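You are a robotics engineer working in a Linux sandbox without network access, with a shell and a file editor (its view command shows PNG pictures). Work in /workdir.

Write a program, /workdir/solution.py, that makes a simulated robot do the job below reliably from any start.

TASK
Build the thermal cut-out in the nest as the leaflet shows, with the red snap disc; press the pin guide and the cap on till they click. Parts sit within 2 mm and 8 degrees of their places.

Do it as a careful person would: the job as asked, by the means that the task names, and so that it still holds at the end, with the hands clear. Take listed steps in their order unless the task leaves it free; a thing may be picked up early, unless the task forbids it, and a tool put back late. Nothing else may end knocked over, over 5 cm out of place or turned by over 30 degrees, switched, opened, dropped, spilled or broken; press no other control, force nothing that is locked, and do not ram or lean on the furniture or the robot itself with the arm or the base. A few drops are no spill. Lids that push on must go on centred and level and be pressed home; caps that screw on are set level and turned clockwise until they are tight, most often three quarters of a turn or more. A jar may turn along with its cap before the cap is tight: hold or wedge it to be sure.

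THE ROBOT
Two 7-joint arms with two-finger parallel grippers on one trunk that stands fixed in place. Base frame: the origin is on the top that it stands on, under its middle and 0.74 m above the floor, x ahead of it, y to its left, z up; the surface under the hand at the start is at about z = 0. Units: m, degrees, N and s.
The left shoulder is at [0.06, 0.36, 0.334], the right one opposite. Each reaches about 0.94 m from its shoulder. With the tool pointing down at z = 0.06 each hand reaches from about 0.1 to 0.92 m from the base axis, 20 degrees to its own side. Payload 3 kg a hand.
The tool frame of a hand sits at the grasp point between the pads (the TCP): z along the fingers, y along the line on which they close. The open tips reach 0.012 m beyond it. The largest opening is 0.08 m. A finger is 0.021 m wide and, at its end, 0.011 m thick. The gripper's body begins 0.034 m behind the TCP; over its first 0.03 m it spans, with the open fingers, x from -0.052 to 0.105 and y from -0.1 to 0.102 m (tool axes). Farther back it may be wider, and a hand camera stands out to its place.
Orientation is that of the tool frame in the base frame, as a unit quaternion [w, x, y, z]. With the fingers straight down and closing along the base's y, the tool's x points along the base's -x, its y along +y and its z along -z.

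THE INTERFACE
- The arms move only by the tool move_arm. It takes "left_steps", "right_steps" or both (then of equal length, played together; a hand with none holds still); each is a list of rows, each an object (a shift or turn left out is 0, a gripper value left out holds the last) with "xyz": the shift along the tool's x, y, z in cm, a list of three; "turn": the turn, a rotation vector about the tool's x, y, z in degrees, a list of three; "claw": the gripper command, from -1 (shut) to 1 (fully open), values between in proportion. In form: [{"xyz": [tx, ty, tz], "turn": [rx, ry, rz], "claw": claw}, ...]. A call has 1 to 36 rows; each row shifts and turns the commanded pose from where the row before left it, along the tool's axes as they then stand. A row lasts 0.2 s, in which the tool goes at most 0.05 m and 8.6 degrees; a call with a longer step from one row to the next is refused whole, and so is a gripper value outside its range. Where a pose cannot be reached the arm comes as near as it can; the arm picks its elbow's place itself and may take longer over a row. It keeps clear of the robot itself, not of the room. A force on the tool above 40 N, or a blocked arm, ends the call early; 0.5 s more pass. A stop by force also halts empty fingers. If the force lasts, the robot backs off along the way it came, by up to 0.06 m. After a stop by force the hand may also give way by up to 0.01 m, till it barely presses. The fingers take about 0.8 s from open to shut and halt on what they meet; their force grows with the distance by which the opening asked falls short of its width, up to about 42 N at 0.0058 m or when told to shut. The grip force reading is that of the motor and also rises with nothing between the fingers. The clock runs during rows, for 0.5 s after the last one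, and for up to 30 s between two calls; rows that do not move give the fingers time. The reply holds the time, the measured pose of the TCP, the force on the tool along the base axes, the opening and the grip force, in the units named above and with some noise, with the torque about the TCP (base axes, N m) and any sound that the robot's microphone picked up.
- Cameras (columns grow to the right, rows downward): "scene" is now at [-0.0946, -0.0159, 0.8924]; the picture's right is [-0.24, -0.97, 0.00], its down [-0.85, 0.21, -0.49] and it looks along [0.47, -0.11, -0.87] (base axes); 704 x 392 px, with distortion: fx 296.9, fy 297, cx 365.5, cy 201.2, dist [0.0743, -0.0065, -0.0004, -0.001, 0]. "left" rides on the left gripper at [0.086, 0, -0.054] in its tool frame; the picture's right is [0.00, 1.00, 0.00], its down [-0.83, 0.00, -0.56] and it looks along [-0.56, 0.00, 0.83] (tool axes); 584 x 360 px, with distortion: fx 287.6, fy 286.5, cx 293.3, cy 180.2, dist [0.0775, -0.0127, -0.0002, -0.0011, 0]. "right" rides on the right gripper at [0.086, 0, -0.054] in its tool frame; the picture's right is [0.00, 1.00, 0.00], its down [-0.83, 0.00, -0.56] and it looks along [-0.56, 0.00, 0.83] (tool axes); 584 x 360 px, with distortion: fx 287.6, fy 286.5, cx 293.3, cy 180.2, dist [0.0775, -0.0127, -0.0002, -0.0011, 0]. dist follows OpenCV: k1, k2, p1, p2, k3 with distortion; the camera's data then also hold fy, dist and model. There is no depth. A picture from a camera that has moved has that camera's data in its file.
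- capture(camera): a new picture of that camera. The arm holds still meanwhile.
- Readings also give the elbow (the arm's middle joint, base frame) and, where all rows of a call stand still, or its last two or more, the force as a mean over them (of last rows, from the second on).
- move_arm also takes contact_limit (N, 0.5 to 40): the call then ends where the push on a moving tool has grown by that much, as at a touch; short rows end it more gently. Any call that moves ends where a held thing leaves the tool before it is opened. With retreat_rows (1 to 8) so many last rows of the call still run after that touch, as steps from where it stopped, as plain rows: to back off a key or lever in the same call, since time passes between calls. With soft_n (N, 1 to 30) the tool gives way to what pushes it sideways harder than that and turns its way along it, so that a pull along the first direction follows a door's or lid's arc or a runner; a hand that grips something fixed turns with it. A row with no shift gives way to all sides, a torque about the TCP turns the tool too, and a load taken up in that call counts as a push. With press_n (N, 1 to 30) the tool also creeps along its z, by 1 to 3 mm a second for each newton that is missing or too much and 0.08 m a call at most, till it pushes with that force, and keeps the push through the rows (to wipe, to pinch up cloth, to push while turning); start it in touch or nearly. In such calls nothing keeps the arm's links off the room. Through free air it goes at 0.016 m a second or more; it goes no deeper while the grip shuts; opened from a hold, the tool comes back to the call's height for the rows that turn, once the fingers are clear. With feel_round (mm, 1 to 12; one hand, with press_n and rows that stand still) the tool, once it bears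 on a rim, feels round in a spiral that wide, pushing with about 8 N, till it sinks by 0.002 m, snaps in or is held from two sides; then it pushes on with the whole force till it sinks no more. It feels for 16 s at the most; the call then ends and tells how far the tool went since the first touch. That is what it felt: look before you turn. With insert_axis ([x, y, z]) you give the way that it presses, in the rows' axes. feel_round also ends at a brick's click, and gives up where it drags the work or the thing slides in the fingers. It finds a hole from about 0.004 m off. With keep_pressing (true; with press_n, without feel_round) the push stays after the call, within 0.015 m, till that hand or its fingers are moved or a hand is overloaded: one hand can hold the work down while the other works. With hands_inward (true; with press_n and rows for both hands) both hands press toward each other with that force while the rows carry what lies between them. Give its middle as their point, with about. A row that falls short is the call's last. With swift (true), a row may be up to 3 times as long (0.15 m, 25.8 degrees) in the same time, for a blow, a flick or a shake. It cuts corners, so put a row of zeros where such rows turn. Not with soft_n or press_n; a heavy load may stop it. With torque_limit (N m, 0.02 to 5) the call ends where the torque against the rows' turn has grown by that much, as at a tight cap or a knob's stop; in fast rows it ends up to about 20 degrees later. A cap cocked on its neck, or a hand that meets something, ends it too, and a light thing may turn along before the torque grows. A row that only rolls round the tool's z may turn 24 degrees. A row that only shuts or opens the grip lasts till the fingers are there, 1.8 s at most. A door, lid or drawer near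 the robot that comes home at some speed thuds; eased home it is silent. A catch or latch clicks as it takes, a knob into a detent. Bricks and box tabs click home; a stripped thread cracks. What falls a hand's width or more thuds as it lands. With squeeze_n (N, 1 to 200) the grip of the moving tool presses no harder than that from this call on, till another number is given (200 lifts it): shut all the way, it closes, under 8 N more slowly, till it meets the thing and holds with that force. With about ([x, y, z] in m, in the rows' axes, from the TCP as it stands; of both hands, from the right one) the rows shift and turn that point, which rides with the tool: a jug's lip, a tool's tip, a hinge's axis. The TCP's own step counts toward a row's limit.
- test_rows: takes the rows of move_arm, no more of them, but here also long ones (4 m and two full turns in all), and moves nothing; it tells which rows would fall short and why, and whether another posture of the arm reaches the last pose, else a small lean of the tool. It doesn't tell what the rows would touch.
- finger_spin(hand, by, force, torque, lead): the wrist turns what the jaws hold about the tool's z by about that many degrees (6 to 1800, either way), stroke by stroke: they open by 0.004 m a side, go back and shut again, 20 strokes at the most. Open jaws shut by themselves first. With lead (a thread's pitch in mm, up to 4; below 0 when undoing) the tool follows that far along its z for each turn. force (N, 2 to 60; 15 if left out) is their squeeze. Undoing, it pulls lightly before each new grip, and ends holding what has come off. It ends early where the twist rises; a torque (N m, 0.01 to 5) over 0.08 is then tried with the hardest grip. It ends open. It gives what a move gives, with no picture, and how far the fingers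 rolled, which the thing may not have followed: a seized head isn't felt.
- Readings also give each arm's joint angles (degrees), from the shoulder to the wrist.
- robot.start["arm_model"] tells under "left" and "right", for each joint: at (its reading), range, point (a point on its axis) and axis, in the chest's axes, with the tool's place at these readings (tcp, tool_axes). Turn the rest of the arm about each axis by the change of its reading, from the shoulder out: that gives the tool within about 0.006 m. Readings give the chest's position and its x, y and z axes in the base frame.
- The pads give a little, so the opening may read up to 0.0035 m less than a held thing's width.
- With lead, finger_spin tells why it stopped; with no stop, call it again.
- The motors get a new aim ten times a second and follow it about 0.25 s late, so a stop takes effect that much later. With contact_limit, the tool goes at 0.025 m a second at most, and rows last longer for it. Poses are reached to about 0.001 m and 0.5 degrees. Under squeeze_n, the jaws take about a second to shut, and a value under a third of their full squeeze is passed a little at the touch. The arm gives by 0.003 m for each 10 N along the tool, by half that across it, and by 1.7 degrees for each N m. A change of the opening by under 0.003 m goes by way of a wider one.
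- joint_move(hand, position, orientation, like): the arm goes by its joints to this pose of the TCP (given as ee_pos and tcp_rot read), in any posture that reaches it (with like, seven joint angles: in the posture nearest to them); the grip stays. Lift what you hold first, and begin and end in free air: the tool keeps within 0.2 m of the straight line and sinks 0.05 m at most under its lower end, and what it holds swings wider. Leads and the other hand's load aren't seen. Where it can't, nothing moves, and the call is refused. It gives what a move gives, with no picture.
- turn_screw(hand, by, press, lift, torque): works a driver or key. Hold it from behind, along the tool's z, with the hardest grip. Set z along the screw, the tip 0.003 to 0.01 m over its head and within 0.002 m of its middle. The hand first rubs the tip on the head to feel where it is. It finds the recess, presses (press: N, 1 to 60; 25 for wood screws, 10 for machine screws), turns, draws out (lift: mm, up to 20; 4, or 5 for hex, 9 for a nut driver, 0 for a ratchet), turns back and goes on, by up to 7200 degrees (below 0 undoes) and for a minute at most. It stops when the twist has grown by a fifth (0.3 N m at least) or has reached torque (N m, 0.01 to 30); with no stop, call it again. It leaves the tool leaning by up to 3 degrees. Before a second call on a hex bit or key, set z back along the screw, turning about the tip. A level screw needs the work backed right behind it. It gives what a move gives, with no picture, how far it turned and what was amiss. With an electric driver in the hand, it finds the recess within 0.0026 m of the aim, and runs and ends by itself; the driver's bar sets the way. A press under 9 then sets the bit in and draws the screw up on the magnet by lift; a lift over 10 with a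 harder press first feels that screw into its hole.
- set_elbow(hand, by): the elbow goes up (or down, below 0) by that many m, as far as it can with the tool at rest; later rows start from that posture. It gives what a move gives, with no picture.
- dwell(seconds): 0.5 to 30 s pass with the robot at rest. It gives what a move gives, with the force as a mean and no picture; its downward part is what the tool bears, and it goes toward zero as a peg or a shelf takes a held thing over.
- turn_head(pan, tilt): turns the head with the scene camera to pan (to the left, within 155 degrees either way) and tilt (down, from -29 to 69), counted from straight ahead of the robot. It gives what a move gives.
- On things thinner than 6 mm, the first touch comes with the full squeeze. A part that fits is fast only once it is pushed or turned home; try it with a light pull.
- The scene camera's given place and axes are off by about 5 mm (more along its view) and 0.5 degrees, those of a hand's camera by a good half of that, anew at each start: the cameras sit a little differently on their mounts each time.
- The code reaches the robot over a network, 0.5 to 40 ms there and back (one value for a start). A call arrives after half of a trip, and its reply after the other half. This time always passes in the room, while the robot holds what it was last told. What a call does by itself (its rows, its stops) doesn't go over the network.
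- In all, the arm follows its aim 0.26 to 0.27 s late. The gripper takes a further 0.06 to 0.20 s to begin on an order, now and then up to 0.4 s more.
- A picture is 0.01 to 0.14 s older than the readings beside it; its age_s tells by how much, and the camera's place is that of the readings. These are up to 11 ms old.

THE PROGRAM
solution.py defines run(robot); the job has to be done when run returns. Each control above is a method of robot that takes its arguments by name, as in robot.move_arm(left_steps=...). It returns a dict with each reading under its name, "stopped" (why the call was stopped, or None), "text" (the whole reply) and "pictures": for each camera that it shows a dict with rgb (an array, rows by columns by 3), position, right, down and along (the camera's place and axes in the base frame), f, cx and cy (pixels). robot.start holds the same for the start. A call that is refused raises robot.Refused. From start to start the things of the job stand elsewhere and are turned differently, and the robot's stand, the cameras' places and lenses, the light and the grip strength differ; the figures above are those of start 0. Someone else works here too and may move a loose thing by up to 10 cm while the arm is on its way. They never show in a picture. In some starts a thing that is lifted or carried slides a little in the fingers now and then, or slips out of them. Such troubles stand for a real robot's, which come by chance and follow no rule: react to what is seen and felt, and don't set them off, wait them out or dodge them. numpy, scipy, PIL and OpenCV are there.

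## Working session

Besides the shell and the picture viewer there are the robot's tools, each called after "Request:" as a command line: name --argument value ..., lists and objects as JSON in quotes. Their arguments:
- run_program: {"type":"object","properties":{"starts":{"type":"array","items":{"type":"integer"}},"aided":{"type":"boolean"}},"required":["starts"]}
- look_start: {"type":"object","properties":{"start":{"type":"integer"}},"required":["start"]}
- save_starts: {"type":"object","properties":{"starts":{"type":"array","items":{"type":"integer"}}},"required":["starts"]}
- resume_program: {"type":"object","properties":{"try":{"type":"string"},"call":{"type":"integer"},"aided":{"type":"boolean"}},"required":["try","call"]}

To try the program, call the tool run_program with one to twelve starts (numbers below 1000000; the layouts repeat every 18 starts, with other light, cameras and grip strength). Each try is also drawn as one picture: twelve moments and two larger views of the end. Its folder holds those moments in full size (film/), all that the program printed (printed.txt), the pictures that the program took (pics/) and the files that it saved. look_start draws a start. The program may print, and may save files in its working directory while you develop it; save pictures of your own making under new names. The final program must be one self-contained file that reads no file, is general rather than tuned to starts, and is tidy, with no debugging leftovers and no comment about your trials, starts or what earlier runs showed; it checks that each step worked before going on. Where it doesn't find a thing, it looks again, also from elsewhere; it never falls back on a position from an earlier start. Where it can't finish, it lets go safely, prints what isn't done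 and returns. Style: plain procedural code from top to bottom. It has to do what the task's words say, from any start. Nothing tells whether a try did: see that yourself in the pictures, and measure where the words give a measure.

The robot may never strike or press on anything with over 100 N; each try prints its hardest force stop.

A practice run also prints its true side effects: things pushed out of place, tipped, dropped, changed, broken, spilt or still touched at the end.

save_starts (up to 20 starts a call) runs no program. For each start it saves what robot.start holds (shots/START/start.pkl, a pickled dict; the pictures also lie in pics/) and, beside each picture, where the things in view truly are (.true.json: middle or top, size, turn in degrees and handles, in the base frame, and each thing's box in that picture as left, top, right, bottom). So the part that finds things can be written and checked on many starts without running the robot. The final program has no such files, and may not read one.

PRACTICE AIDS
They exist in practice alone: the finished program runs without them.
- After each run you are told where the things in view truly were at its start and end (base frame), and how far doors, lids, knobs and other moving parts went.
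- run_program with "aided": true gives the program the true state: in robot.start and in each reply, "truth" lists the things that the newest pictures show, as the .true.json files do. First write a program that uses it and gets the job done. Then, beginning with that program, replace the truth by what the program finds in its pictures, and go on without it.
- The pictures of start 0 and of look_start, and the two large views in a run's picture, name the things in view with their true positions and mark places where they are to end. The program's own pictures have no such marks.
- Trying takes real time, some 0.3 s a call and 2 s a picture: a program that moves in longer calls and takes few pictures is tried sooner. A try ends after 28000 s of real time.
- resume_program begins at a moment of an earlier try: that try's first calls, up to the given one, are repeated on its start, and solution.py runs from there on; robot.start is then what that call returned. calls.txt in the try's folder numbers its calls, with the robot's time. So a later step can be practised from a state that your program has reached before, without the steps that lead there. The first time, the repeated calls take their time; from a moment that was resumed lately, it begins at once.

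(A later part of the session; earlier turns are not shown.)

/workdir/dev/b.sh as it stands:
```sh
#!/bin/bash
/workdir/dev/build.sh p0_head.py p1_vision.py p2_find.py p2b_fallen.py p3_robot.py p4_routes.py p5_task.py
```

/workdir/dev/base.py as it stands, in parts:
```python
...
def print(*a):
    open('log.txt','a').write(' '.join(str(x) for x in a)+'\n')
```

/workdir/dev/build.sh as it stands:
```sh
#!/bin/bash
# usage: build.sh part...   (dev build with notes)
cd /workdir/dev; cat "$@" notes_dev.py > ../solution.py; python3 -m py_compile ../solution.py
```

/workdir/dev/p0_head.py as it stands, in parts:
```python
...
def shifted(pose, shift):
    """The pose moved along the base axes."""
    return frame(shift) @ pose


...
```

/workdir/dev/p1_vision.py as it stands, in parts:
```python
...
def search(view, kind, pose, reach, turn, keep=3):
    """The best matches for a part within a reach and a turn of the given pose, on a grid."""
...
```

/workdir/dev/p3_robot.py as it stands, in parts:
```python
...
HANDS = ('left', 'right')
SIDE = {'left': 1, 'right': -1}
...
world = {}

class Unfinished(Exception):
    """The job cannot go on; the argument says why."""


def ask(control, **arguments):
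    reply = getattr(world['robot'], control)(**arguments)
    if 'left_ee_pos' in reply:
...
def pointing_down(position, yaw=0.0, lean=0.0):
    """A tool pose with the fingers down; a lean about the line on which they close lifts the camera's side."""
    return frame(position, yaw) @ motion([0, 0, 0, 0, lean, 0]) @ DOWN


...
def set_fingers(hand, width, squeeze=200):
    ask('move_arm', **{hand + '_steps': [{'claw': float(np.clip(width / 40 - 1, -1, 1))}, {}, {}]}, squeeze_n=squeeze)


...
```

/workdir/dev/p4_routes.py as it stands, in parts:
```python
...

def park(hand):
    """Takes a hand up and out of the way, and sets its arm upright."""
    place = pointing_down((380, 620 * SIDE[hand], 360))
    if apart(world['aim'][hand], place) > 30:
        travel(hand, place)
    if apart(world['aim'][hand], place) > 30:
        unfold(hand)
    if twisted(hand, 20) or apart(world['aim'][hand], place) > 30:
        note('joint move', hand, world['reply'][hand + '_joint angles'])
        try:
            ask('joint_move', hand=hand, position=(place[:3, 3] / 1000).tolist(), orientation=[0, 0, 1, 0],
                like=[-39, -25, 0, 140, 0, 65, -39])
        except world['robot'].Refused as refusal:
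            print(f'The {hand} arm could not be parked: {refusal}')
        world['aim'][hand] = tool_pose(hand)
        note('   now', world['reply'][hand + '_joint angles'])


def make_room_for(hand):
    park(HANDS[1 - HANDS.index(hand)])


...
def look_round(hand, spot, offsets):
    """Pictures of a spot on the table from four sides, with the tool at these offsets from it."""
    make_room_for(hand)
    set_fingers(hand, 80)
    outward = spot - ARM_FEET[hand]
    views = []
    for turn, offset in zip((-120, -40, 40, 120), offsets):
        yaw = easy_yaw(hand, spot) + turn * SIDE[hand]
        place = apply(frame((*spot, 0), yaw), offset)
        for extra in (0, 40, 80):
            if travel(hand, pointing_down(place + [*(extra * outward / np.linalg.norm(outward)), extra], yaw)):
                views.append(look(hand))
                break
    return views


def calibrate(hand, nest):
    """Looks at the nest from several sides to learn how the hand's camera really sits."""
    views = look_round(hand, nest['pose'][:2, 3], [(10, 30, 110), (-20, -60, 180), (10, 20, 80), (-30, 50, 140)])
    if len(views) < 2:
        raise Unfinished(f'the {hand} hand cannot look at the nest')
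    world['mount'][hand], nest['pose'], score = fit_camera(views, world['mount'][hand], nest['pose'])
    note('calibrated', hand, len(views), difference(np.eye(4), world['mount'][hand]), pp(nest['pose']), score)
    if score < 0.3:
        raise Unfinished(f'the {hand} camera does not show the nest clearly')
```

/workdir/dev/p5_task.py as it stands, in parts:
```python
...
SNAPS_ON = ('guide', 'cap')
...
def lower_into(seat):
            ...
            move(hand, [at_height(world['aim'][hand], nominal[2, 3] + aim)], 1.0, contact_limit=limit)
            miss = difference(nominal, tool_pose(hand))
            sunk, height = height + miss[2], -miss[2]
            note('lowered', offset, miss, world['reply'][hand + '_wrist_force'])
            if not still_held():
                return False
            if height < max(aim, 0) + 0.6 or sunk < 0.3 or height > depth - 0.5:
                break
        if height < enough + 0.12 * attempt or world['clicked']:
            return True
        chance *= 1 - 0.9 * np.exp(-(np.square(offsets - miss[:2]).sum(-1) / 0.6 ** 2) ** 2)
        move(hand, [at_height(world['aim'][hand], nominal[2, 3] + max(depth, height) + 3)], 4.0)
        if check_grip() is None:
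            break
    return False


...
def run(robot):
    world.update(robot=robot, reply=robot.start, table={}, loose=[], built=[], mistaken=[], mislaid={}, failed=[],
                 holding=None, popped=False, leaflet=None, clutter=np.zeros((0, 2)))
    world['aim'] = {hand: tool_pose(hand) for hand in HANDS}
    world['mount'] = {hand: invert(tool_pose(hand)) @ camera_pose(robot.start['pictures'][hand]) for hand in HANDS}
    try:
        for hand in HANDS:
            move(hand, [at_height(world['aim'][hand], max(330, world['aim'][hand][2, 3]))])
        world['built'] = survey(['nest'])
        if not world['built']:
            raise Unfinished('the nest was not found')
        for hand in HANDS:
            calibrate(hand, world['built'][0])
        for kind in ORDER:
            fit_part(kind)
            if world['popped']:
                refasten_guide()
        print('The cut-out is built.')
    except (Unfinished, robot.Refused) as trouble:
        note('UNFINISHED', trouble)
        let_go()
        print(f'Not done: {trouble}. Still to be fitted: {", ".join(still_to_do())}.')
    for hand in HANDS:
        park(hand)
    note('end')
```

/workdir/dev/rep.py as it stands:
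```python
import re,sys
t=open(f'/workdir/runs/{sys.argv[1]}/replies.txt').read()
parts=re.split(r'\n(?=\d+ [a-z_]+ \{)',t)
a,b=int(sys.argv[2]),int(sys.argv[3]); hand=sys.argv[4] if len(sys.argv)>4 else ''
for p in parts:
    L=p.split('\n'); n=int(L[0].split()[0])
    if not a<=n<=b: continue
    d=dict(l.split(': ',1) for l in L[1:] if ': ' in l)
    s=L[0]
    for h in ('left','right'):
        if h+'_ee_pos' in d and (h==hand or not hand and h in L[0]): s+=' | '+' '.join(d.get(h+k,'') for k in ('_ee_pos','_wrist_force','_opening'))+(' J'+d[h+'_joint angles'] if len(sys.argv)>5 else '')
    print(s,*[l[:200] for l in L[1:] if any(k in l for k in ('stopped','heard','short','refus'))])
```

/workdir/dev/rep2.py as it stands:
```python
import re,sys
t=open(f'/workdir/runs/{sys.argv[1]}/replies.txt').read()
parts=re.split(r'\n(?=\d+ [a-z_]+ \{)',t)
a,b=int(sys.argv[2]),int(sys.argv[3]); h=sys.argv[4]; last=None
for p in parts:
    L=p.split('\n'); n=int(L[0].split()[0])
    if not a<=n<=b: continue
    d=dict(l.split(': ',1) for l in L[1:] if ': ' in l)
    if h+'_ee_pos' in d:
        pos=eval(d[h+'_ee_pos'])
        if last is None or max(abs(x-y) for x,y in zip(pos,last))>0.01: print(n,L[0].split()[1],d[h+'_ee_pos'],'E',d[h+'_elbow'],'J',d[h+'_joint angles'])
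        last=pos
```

```bash
cd /workdir; python3 dev/rep.py 034_start127 43 50 left J | cut -c1-220; echo; grep -v "settled\|  test" runs/034_start137/log.txt | awk -F'[][ ]' '$2>=405 && $2<=565' | sed 's/  */ /g' | cut -c1-150; echo;  grep "lowered\|held\|truth\|carrier" runs/034_start152/log.txt | awk -F'[][ ]' '$2>=300 && $2<=445' | sed 's/  */ /g' | cut -c1-150
```

```text
43 move_arm {'left_steps': 10} | [0.2124, 0.0531, 0.1398] [-0.7, 0.7, 0.9] 0.0801 J[101.5, -14.8, -43.7, 165.8, -23.1, 26.9, 93.7]
44 dwell {'seconds': 0.5} | [0.2124, 0.0531, 0.1398] [0.1, 0.1, 0.2] 0.0801 J[101.5, -14.8, -43.7, 165.8, -23.1, 26.8, 93.7]
45 capture {'camera': 'left'}
46 test_rows {'left_steps': 2}
47 move_arm {'left_steps': 14} | [0.2981, 0.3371, 0.2499] [-0.8, -0.3, -0.2] 0.0801 J[-44.3, -83.2, 53.0, 172.1, 52.5, 88.3, -30.9] left hand out of reach, approached as far as the arm can: row 8 (row 8: the arm would me
48 move_arm {'left_steps': 21, 'contact_limit': 10} | [0.3955, 0.3262, 0.2727] [-0.1, -0.3, 0.4] 0.0801 J[-55.3, -61.6, 57.7, 156.2, 50.0, 76.0, -27.6]
49 move_arm {'left_steps': 5} | [0.3947, 0.3269, 0.3632] [0.9, -0.2, 0.1] 0.0801 J[-56.3, -63.2, 46.8, 147.3, 40.7, 87.2, -26.0]
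50 joint_move {'hand': 'left', 'position': [0.38, 0.62, 0.36], 'orientation': [0, 0, 1, 0], 'like': [-39, -25, 0, 140, 0, 65, -39]} | [0.3798, 0.62, 0.3597] [-0.5, 0.0, 0.3] 0.0801 J[-37.9, -24.9, -1.1, 140.1, -0.5, 64.9

[405 513s 965w] hover cap [239.71 -28.02 0. -0. 0. ] [0.15 0.01 0. 0. 0. 0. ] 0.69
[412 521s 970w] gripped cap opening 40.00 [-0.07 -0.21 -0.5 -0.43 0.19 0.21]
[417 525s 975w] held cap opening 39.90 sag 2.00 0.54
[417 525s 975w] truth cap [ 0.47 0.32 -1.3 ] tilt 2 yaw 0.00
[420 530s 979w] set down cap [-0.79 -0.2 -6.4 -0.27 0.21 0.21]
[425 540s 984w] joint move right [-68.3, -27.3, 26.1, 139.6, 12.9, 66.1, -50.0]
[426 542s 985w] now [-37.8, -25.1, -1.2, 140.2, -0.5, 64.8, -38.5]
[429 542s 988w] plan cap right [239.71 -28.02 15.1 120. 0. ] cost 0.54
[434 550s 992w] seen cap [239.81 -27.61 0. -0. 0. ] moved 0.42 score 0.60 0.60
[439 554s 996w] hover cap [239.63 -27.09 0. -0. 0. ] [-0.18 0.52 0. 0. 0. 0. ] 0.65
[449 565s 1003w] gripped cap opening 39.20 [ 0.24 -0.4 -0.8 -0.08 0.31 0.1 ]
[454 569s 1008w] held cap opening 39.20 sag 0.00 0.70
[454 569s 1008w] truth cap [ 0.34 -1. 0.1 ] tilt 0 yaw 0.00
[454 569s 1008w] carrier [-0.55 0.39 0. 0. 0. -0.07] 0.62
[458 575s 1013w] lowered [0. 0.] [-1.87 -0.45 -4.51 0. 0. -0.09] [0.4, 0.2, 0.8]
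[459 576s 1014w] lowered [0. 0.] [-1.74 -0.49 -4.51 0. 0. -0.09] [0.2, -0.1, 0.7]
[473 592s 1026w] pressed cap right 15 [-0.34 -1.44 -4.2 -0.16 -0.03 -0.02] [0.6, -0.9, 15.8] False
[492 612s 1059w] RECOVER cap [250.01 109.82] 4 [250.06 111.59 45.48 -82.89 9.73] [ 0.16 -0.06 0.99] 0.55
[496 630s 1098w] plan aside cap right [250.34 112.48 64.6 82.11 0. ] to [300. -9.85 0. -82.89 0. ] cost 5.06
[510 666s 1108w] gripped cap opening 39.80 [ 0.21 -1.2 0.7 -0.01 -0.16 0.13]
[514 672s 1114w] set down cap [ 0.16 -1.38 -4.98 -0. 0.11 -0.19]
[518 679s 1119w] joint move right [-75.9, -29.4, 32.3, 139.2, 16.6, 67.5, -53.4]
[519 681s 1120w] now [-37.5, -25.1, -1.4, 140.2, -0.6, 64.8, -38.4]
[521 681s 1124w] plan cap right [300. -9.85 15.1 97.11 0. ] cost 0.58
[526 690s 1129w] seen cap [300.36 -10.28 0. -82.89 0. ] moved 0.56 score 0.65 0.65
[526 690s 1129w] seen spare disc [370.44 70.5 0. -0. 0. ] moved 0.17 score 0.79 0.79
[531 694s 1132w] hover cap [300.17 -10.28 0. -82.89 0. ] [-0.03 -0.19 0. 0. 0. -0. ] 0.73
[537 700s 1137w] gripped cap opening 39.80 [ 0.14 -0.11 -0.3 -0.39 -0.27 -0.19]
[542 704s 1142w] held cap opening 39.80 sag -1.00 0.56
[542 704s 1142w] truth cap [0.38 0.43 0.8 ] tilt 0 yaw 0.19
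[542 704s 1142w] carrier [-0.33 -0.02 0. 0. 0. -0.03] 0.57
[546 710s 1147w] lowered [0. 0.] [-0.22 -0.15 -3.5 -0.18 0.19 0.14] [-0.4, -0.1, -0.2]
[546 710s 1147w] lowered [0. 0.] [-0.22 -0.15 -3.5 -0.18 0.19 0.14] [-0.4, -0.1, -0.2]
[557 723s 1156w] sound: heard snap
[557 723s 1156w] pressed cap right 15 [-0.61 -0.78 0.1 0.16 0.03 0.1 ] [-0.1, -5.0, 14.6] True
[561 727s 1159w] placed cap [250.33 110.87 42. -90.05 0. ] [-0.83 -0.09 0. 0. 0. -0. ] 0.79
[563 732s 1162w] end

[302 268s 811w] lowered [0. 0.] [ 0.02 0.06 -0.2 0.16 -0. 0.07] [0.8, -1.1, 1.1]
[334 307s 841w] held terminal opening 10.90 sag 0.00 0.45
[334 307s 841w] truth terminal [ 1.08 -0.11 0.31] tilt 0 yaw 0.16
[334 307s 841w] carrier [ 0.31 0.03 0. 0. 0. -0.21] 0.70
[342 315s 847w] lowered [0. 0.] [ 0.15 0.01 -11.9 -0.14 -0.02 -0.15] [0.2, -0.1, 1.5]
[345 317s 850w] held terminal opening 10.90 sag 0.00 0.44
[345 317s 850w] truth terminal [ 1.61 -0.53 0.46] tilt 0 yaw 0.40
[350 322s 853w] lowered [-0.4 0. ] [ -0.35 0.01 -12. -0.14 -0.02 -0.07] [0.3, -0.2, 0.2]
[353 324s 855w] held terminal opening 10.90 sag 0.00 0.45
[353 324s 855w] truth terminal [ 1.12 -0.22 -0.26] tilt 0 yaw 0.40
[361 331s 862w] lowered [0.4 0. ] [ 1.35 0.1 -11.8 -0.06 0.06 -0.07] [0.2, -0.2, -0.8]
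[364 333s 864w] held terminal opening 10.90 sag 0.00 0.45
[364 333s 864w] truth terminal [ 1. 0.46 -0.14] tilt 0 yaw 0.40
[367 336s 869w] lowered [ 0.2 -0.2] [ 0.35 0.3 -12.2 -0.06 0.06 -0.07] [-0.4, 0.5, 1.0]
[370 338s 872w] held terminal opening 10.90 sag 0.00 0.43
[370 338s 872w] truth terminal [ 1.31 -0.03 0.06] tilt 0 yaw 0.40
[378 346s 878w] lowered [ 0. -0.6] [ -0.46 -1.19 -11.8 -0.14 -0.02 0.01] [-0.3, -0.2, -0.6]
[381 348s 881w] held terminal opening 10.90 sag 0.00 0.44
[381 348s 881w] truth terminal [1.41 0.26 0.15] tilt 0 yaw 0.49
[388 355s 887w] lowered [ 0.2 -0.6] [ 0.05 -0.29 -11.9 -0.14 -0.02 0.01] [0.4, -0.4, -0.3]
[391 357s 889w] held terminal opening 10.90 sag 0.00 0.44
[391 357s 889w] truth terminal [1.41 0.36 0.15] tilt 0 yaw 0.49
[396 362s 893w] lowered [-0.6 0.4] [ -0.25 0.61 -11.11 -0.06 -0.26 0.01] [0.3, 0.4, 0.3]
[397 366s 895w] lowered [-0.6 0.4] [-0.69 1.26 -0.21 -0.06 0.06 0.01] [0.5, 0.0, 0.1]
```

```bash
cd /workdir; python3 - <<'E'
import glob,re
for d in sorted(glob.glob('runs/031_*')+glob.glob('runs/033_*')+glob.glob('runs/034_*')):
    on=False; out=[]
    for l in open(d+'/log.txt'):
        if '] held ' in l: on='held cap' in l
        if on and 'lowered' in l:
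            v=re.findall(r'\[([^\]]*)\]',l)[2].split(); out.append('(%s %s %s)'%tuple(v[:3]))
        if on and 'truth cap' in l: out.append('T'+re.findall(r'\[([^\]]*)\]',l)[1].replace('  ',' '))
        if on and 'carrier' in l: out.append('C'+' '.join(re.findall(r'\[([^\]]*)\]',l)[1].split()[:2]))
        if on and 'snap' in l: out.append('snap')
    print(d[5:],' '.join(out))
E
```

```text
031_start108 T 0.03 -0.45 0.4  C-0.17 -0.1 (0.65 0.13 -2.7) snap
031_start109 T0.49 0.29 0.2  C-0.57 0.41 (0.3 -0.32 -4.7) (0.35 -0.24 -4.7) snap
031_start110 T-0.41 -0.41 0.2  C0.45 -0.25 (-0.55 -0.23 -4.2) (-0.65 -0.25 -4.2) snap
031_start111 T-0.3  0.44 -0.21 C-0.75 -0.26 (0.43 0.31 -4.5) (0.51 0.42 -1.9) snap
031_start112 T 0.05 -0.58 0.5  C-1.49 0.29 (-0.42 0.29 -4.4) (-0.44 0.19 -4.3) snap
031_start113 T-0.06 0.52 -0.1  C-1.78 0.04 (-0.42 -0.55 -4.6) (-0.42 -0.55 -4.6) snap
031_start114 T 0.25 -0.18 0.3  C-0.69 0.06 (-0.33 0.37 -4.4) (0.07 0.57 -4.3) snap
031_start115 T-0.33 0.18 0.6  C0.12 0.01 (0.28 -0.03 -4.5) (0.28 -0.03 -4.5) snap
031_start116 T 0.92 -1.04 0.4  T 0.56 0.39 -0.3  C0.12 -0.26 (-0.56 0.73 -4.5) (-0.56 0.73 -4.4) snap
033_start117 T-0.26 0.47 0.4  C0.07 0.24 (-0.2 0.02 -2.7) snap
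033_start118 T-0.4 1.  0.3 C-0.15 0.39 (0.76 0.58 -4.6) (0.6 0.32 -4.6) snap
033_start119 T-0.38 0.34 -0.2  C-0.76 -0.28 (0.32 0.2 -4.3) (0.22 0.2 -3.8) (-0.49 -0.79 -2.6) snap
033_start120 T-0.82 -0.48 0.1  C-1.17 0.22 (0.57 -0.08 -3.59) (0.57 -0.08 -3.59) snap
033_start121 T 0.1 0.2 -0.4 C-0.1 -0.07 (0.7 -1.04 -4.6) (0.61 -0.6 -4.3) (0.85 -0.46 -3.3) (0.85 -0.46 -3.3) snap
033_start122 T 0.26 -0.01 0.3  C0.6 0.09 (0.48 -1.22 -4.6) (0.38 -1.02 -4.5) snap
033_start123 T-0.75 -0.07 0.9  C-0.35 0.4 (-0.26 -1.01 -3.9) (0.24 -0.56 -2.9) snap
033_start124 T 0.53 -0.53 0.7  C0.08 0.07 (1.03 0.41 -4.6) (0.1 0.23 -1.9) snap
033_start125 T-0.55 -0.29 -0.  C0.67 -0.3 (-0.39 -0.4 -2.4) snap
033_start134 T 0.36 -0.54 0.3  C-0.28 -0.13 (-0.59 -0.44 -3.2) snap
034_start126 T-0.94 0.13 -0.1  C0.34 0.01 (-0.79 0.83 -4.49) (-0.58 0.48 -4.5) snap
034_start127 T0.24 1.5 0.11 C-0.88 0.08 (-0.13 0.09 -9.) T 1.1  1.17 -3.6  T0.87 1.16 0.09 C-0.8 0.14 (0.36 1.15 -4.39) (-0.16 0.65 -4.1) snap
034_start128 T 0.27 -0.79 0.4  C-0.42 -0.5 (-0.87 -0.58 -4.6) (-0.84 -0.67 -4.6) snap
034_start129 T-0.32 1.4  0.3  C1.08 0.57 (0.48 -0.08 -2.5) snap
034_start130 T0.22 0.44 0.5  C0.12 0.1 (0.07 -0.01 -2.6) snap
034_start131 T-0.18 1.09 0.2  C1.08 -0.15 (0.03 -0. -2.) snap
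034_start132 T 0.34 0.28 -0.4  C0.34 0.32 (0.61 0.43 -2.01) snap
034_start133 T-0.35 -0.84 0.2  C0.25 -0.08 (-0.97 0.15 -4.2) (0.42 -0.4 -3.7) (0.25 -0.55 -3.3) (0.25 -0.55 -3.3) snap
034_start136 T0.09 1.24 0.7  C0.18 -0.27 (-0.88 1.07 -4.7) (-0.53 0.87 -4.5) snap
034_start137 T 0.47 0.32 -1.3  T 0.34 -1.  0.1  C-0.55 0.39 (-1.87 -0.45 -4.51) (-1.74 -0.49 -4.51) T0.38 0.43 0.8  C-0.33 -0.02 (-0.22 -0.15 -3.5) (-0.22 -0.15 -3.5) snap
034_start139 T0.28 0.84 0.9  C0.73 -0.47 (0.7 0.15 -3.) snap
034_start152 T 0.42 -0.5  0.5  C-0.16 -0.44 (0.47 -0.49 -4.8) (0.1 -0.28 -4.5) snap
```

```bash
cd /workdir; for d in runs/033_* runs/034_*; do python3 - $d <<'E'
import sys,re
t=open(sys.argv[1]+'/replies.txt').read()
parts=re.split(r'^(\d+) (\w+) (\{.*\})$',t,flags=re.M)
out=[]
for i in range(1,len(parts),4):
    n,c,a,b=parts[i:i+4]
    if c=='move_arm' and ('out of reach' in b or 'blocked' in b):
        m=re.search(r'\(row \d+: ([^;]*)',b); out.append(f"{n}:{a[2:7]}:{m[1][:32] if m else b[:60]}")
print(sys.argv[1][5:], 'jm',t.count(' joint_move '), out)
E
done
```

```text
033_start117 jm 4 []
033_start118 jm 4 []
033_start119 jm 5 []
033_start120 jm 5 ['159:right:the arm would meet the other arm', '161:right:the arm would meet the other arm']
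033_start121 jm 4 []
033_start122 jm 3 []
033_start123 jm 4 []
033_start124 jm 3 []
033_start125 jm 5 []
033_start134 jm 8 []
034_start126 jm 5 []
034_start127 jm 12 ["47:left_:the arm would meet the robot's b"]
034_start128 jm 4 []
034_start129 jm 8 []
034_start130 jm 9 []
034_start131 jm 10 ["47:left_:the arm would meet the robot's b"]
034_start132 jm 7 []
034_start133 jm 6 []
034_start136 jm 5 ["49:right:the arm would meet the robot's b"]
034_start137 jm 7 ["43:left_:the arm would meet the robot's b", '57:left_:joint 2, 4 at its end (1 is at t']
034_start139 jm 5 []
034_start152 jm 11 ["50:left_:the arm would meet the robot's b", '118:right:the arm would meet the other arm', "658:right:the arm would meet the robot's b"]
```

```bash
cd /workdir; for d in runs/034_*; do echo -n "$d: "; grep "  test" $d/log.txt | sed -E 's/.*test (left|right).*\(row [0-9]+: ([^;(]*).*/\1 \2/' | sort | uniq -c | tr '\n' ';' | sed 's/  */ /g'; echo; done; grep "  test" runs/034_start136/log.txt runs/034_start127/log.txt | cut -c1-200 | awk 'NR%24==1' | sed 's/  */ /g' | cut -c10-; python3 dev/rep2.py 034_start136 250 262 left | cut -c1-160
```

```text
runs/034_start126:  1 left joint 1 at its end ;
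runs/034_start127:  126 left the arm would meet the other arm; 3 left the arm would meet the robot's body; 4 right joint 2, 4 at its end ;
runs/034_start128: 
runs/034_start129:  2 right the arm would meet the robot's body;
runs/034_start130:  1 left joint 1 at its end ; 2 left joint 2, 4 at its end ; 1 left the arm would meet the robot's body; 5 right the arm would meet the other arm;
runs/034_start131:  4 left the arm would meet the robot's body; 2 right joint 2, 4 at its end ; 18 right the arm would meet the robot's body;
runs/034_start132:  1 left joint 1 at its end ;
runs/034_start133: 
runs/034_start136:  1 left joint 2, 4 at its end ; 232 left the arm would meet the other arm; 1 left the arm would meet the robot's body; 13 right joint 2, 4 at its end ; 8 right joint 4 at its end ; 11 right the arm would meet the robot's body;
runs/034_start137:  7 left joint 2, 4 at its end ; 3 left joint 4 at its end ; 6 left the arm would meet the robot's body; 3 right the arm would meet the robot's body;
runs/034_start139:  1 left the arm is stretched;
runs/034_start152:  39 left joint 2, 4 at its end ; 2 left joint 4, 7 at its end ; 2 left the arm would meet the other arm; 89 left the arm would meet the robot's body; 1 right joint 1 at its end ; 10 right joint 2, 4 at its end ; 13 right the arm would meet the other arm; 38 right the arm would meet the robot's body;
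start136/log.txt:[138 201s 727w] test right [ 380. -620. 360. -0. 0.] row 2, 3 (row 2: the arm would meet the robot's body; short by 0.11 m and 16.0 degrees; another posture of the a
start136/log.txt:[283 355s 877w] test right [ 213.1 -315.71 19.1 -140.63 0. ] row 2, 3 (row 2: joint 2, 4 at its end (1 is at the shoulder); short by 0.199 m and 96.0 degrees; no c
start136/log.txt:[308 355s 904w] test left [300.03 32.79 18.41 -90.63 12. ] row 5 (row 5: the arm would meet the other arm; short by 0.094 m and 0.0 degrees; another posture of the arm
start136/log.txt:[332 355s 936w] test left [ 301.94 31.87 18.41 -140.63 12. ] row 5 (row 5: the arm would meet the other arm; short by 0.094 m and 0.0 degrees; another posture of th
start136/log.txt:[356 355s 967w] test left [ 215.58 -315.3 18.41 -170.63 12. ] row 5 (row 5: the arm would meet the other arm; short by 0.034 m and 0.0 degrees; another posture of th
start136/log.txt:[381 355s 1004w] test left [298.88 34.66 19.46 -75.63 22. ] row 8, 9 (row 8: the arm would meet the other arm; short by 0.242 m and 0.0 degrees; another posture of the
start136/log.txt:[405 355s 1038w] test left [ 304.52 30.62 19.46 -175.63 22. ] row 8, 9 (row 8: the arm would meet the other arm; short by 0.242 m and 0.0 degrees; another posture o
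start136/log.txt:[430 355s 1069w] test left [297.44 34.01 19.46 -55.63 22. ] row 5 (row 5: the arm would meet the other arm; short by 0.095 m and 0.0 degrees; another posture of the ar
start136/log.txt:[454 355s 1094w] test left [ 217.57 -314.98 19.46 -170.63 22. ] row 3 (row 3: the arm would meet the other arm; short by 0.032 m and 6.0 degrees; another posture of t
start136/log.txt:[478 355s 1131w] test left [ 217.34 -317.31 19.46 159.37 22. ] row 3 (row 3: the arm would meet the other arm; short by 0.06 m and 12.0 degrees; another posture of t
start136/log.txt:[503 355s 1168w] test left [294.55 32.89 19.98 -25.63 30. ] row 8, 11 (row 8: the arm would meet the other arm; short by 0.087 m and 0.0 degrees; another posture of th
start136/log.txt:[527 355s 1200w] test left [ 217.78 -311.88 19.98 -140.63 30. ] row 3, 4, 5, 6, 7 (row 3: the arm would meet the other arm; short by 0.073 m and 0.0 degrees; another 
start127/log.txt:[159 220s 724w] test left [ 202.03 -287.41 14.1 -166.19 0. ] row 6, 7 (row 6: the arm would meet the other arm; short by 0.053 m and 0.0 degrees; another posture of
start127/log.txt:[224 274s 807w] test left [ 191.42 -290.02 15.41 -166.19 12. ] row 5 (row 5: the arm would meet the other arm; short by 0.022 m and 0.0 degrees; another posture of th
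start127/log.txt:[277 313s 868w] test left [ 224.97 -313. 195.2 -161.38 0. ] row 1 (row 1: the arm would meet the other arm; short by 0.004 m and 4.0 degrees; no clear posture reac
start127/log.txt:[312 338s 933w] test left [ 195.39 -288.72 16.98 -173.59 30. ] row 3, 4, 5, 6, 7 (row 3: the arm would meet the other arm; short by 0.049 m and 0.0 degrees; another p
start127/log.txt:[339 347s 968w] test left [ 189.33 -289.41 130. -173.59 0. ] row 3 (row 3: the arm would meet the other arm; short by 0.068 m and 12.0 degrees; no clear posture rea
250 move_arm [0.2505, -0.1249, 0.0512] E [0.214, 0.1972, 0.5709] J [36.4, 30.0, 28.6, 130.4, -32.4, 26.5, 1.5]
252 move_arm [0.2503, -0.125, 0.0369] E [0.2205, 0.1899, 0.5623] J [37.3, 32.2, 27.3, 129.5, -33.6, 25.5, 1.7]
255 move_arm [0.2507, -0.1251, 0.0665] E [0.2089, 0.2061, 0.5776] J [34.7, 28.1, 30.8, 130.7, -30.0, 28.6, -0.8]
```

```bash
cd /workdir; python3 - <<'E'
def sub(f,a,b,n=1):
    s=open('dev/'+f).read(); assert s.count(a)==n,(f,a,s.count(a)); open('dev/'+f,'w').write(s.replace(a,b))
sub('p4_routes.py','''def park(hand):
    """Takes a hand up and out of the way, and sets its arm upright."""
    place = pointing_down((380, 620 * SIDE[hand], 360))
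''','''def park(hand, busy=(0, 0)):
    """Takes a hand up and out of the way, farther out if it would hang over a busy spot, and sets its arm upright."""
    place = pointing_down((360, 420 * SIDE[hand], 360))
    if np.linalg.norm(place[:2, 3] - busy) < 140:
        place = shifted(place, (20, 200 * SIDE[hand], 0))
''')
sub('p4_routes.py',"like=[-39, -25, 0, 140, 0, 65, -39]","like=[-20, -40, 0, 150, 0, 68, -20]")
sub('p4_routes.py','''def make_room_for(hand):
    park(HANDS[1 - HANDS.index(hand)])''','''def make_room_for(hand, spot=(0, 0)):
    park(HANDS[1 - HANDS.index(hand)], spot)''')
sub('p4_routes.py','''from it."""
    make_room_for(hand)
    set_fingers(hand, 80)''','''from it."""
    make_room_for(hand, spot)
    set_fingers(hand, 80)''')
sub('p5_task.py','''        make_room_for(hand)
        for option in [option for''','''        make_room_for(hand, thing['pose'][:2, 3])
        for option in [option for''')
sub('p5_task.py','''        if height < enough + 0.12 * attempt or world['clicked']:
''','''        on_rim = holding['kind'] == 'cap' and height > 4 and np.linalg.norm(miss[:2]) > 1.4
        if height < enough + 0.12 * attempt and not on_rim or world['clicked']:
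''')
E
grep -h "   now" runs/033_*/log.txt | head -3; dev/b.sh
```

```text
[44 57s 71w]    now [-11.2, -46.5, -0.2, 155.2, -0.1, 71.2, -11.5]
[64 83s 95w]    now [-11.0, -46.5, -0.4, 155.1, -0.2, 71.3, -11.4]
[175 225s 275w]    now [-11.3, -46.4, -0.1, 155.0, 0.1, 71.5, -11.4]
```

```bash
cd /workdir; python3 - <<'E'
import re
def sub(f,a,b,n=1):
    s=open('dev/'+f).read(); assert s.count(a)==n,(f,a,s.count(a)); open('dev/'+f,'w').write(s.replace(a,b))
sub('p3_robot.py','''

class Unfinished(Exception):
    """The job cannot go on; the argument says why."""

''','''
''')
for f in ('p4_routes.py','p5_task.py'):
    s=open('dev/'+f).read(); s=s.replace('raise Unfinished(','raise RuntimeError(').replace('except (Unfinished, robot.Refused)','except (RuntimeError, robot.Refused)'); open('dev/'+f,'w').write(s)
sub('p5_task.py',"            if world['popped']:\n","            if kind in SNAPS_ON and world['popped']:\n")
E
sed -n 8,18p dev/p3_robot.py; grep -n Unfinished dev/p[0-5]*_*.py dev/p2b*; dev/b.sh
```

```text
TIP = 12.1

# What is known during a run: the robot, its last reply, the hands' aims and cameras, and the things on the table.
world = {}


def ask(control, **arguments):
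    reply = getattr(world['robot'], control)(**arguments)
    if 'left_ee_pos' in reply:
        world['reply'] = reply
    if any(sound in str(reply.get('heard')) for sound in ('snap', 'click')):
```

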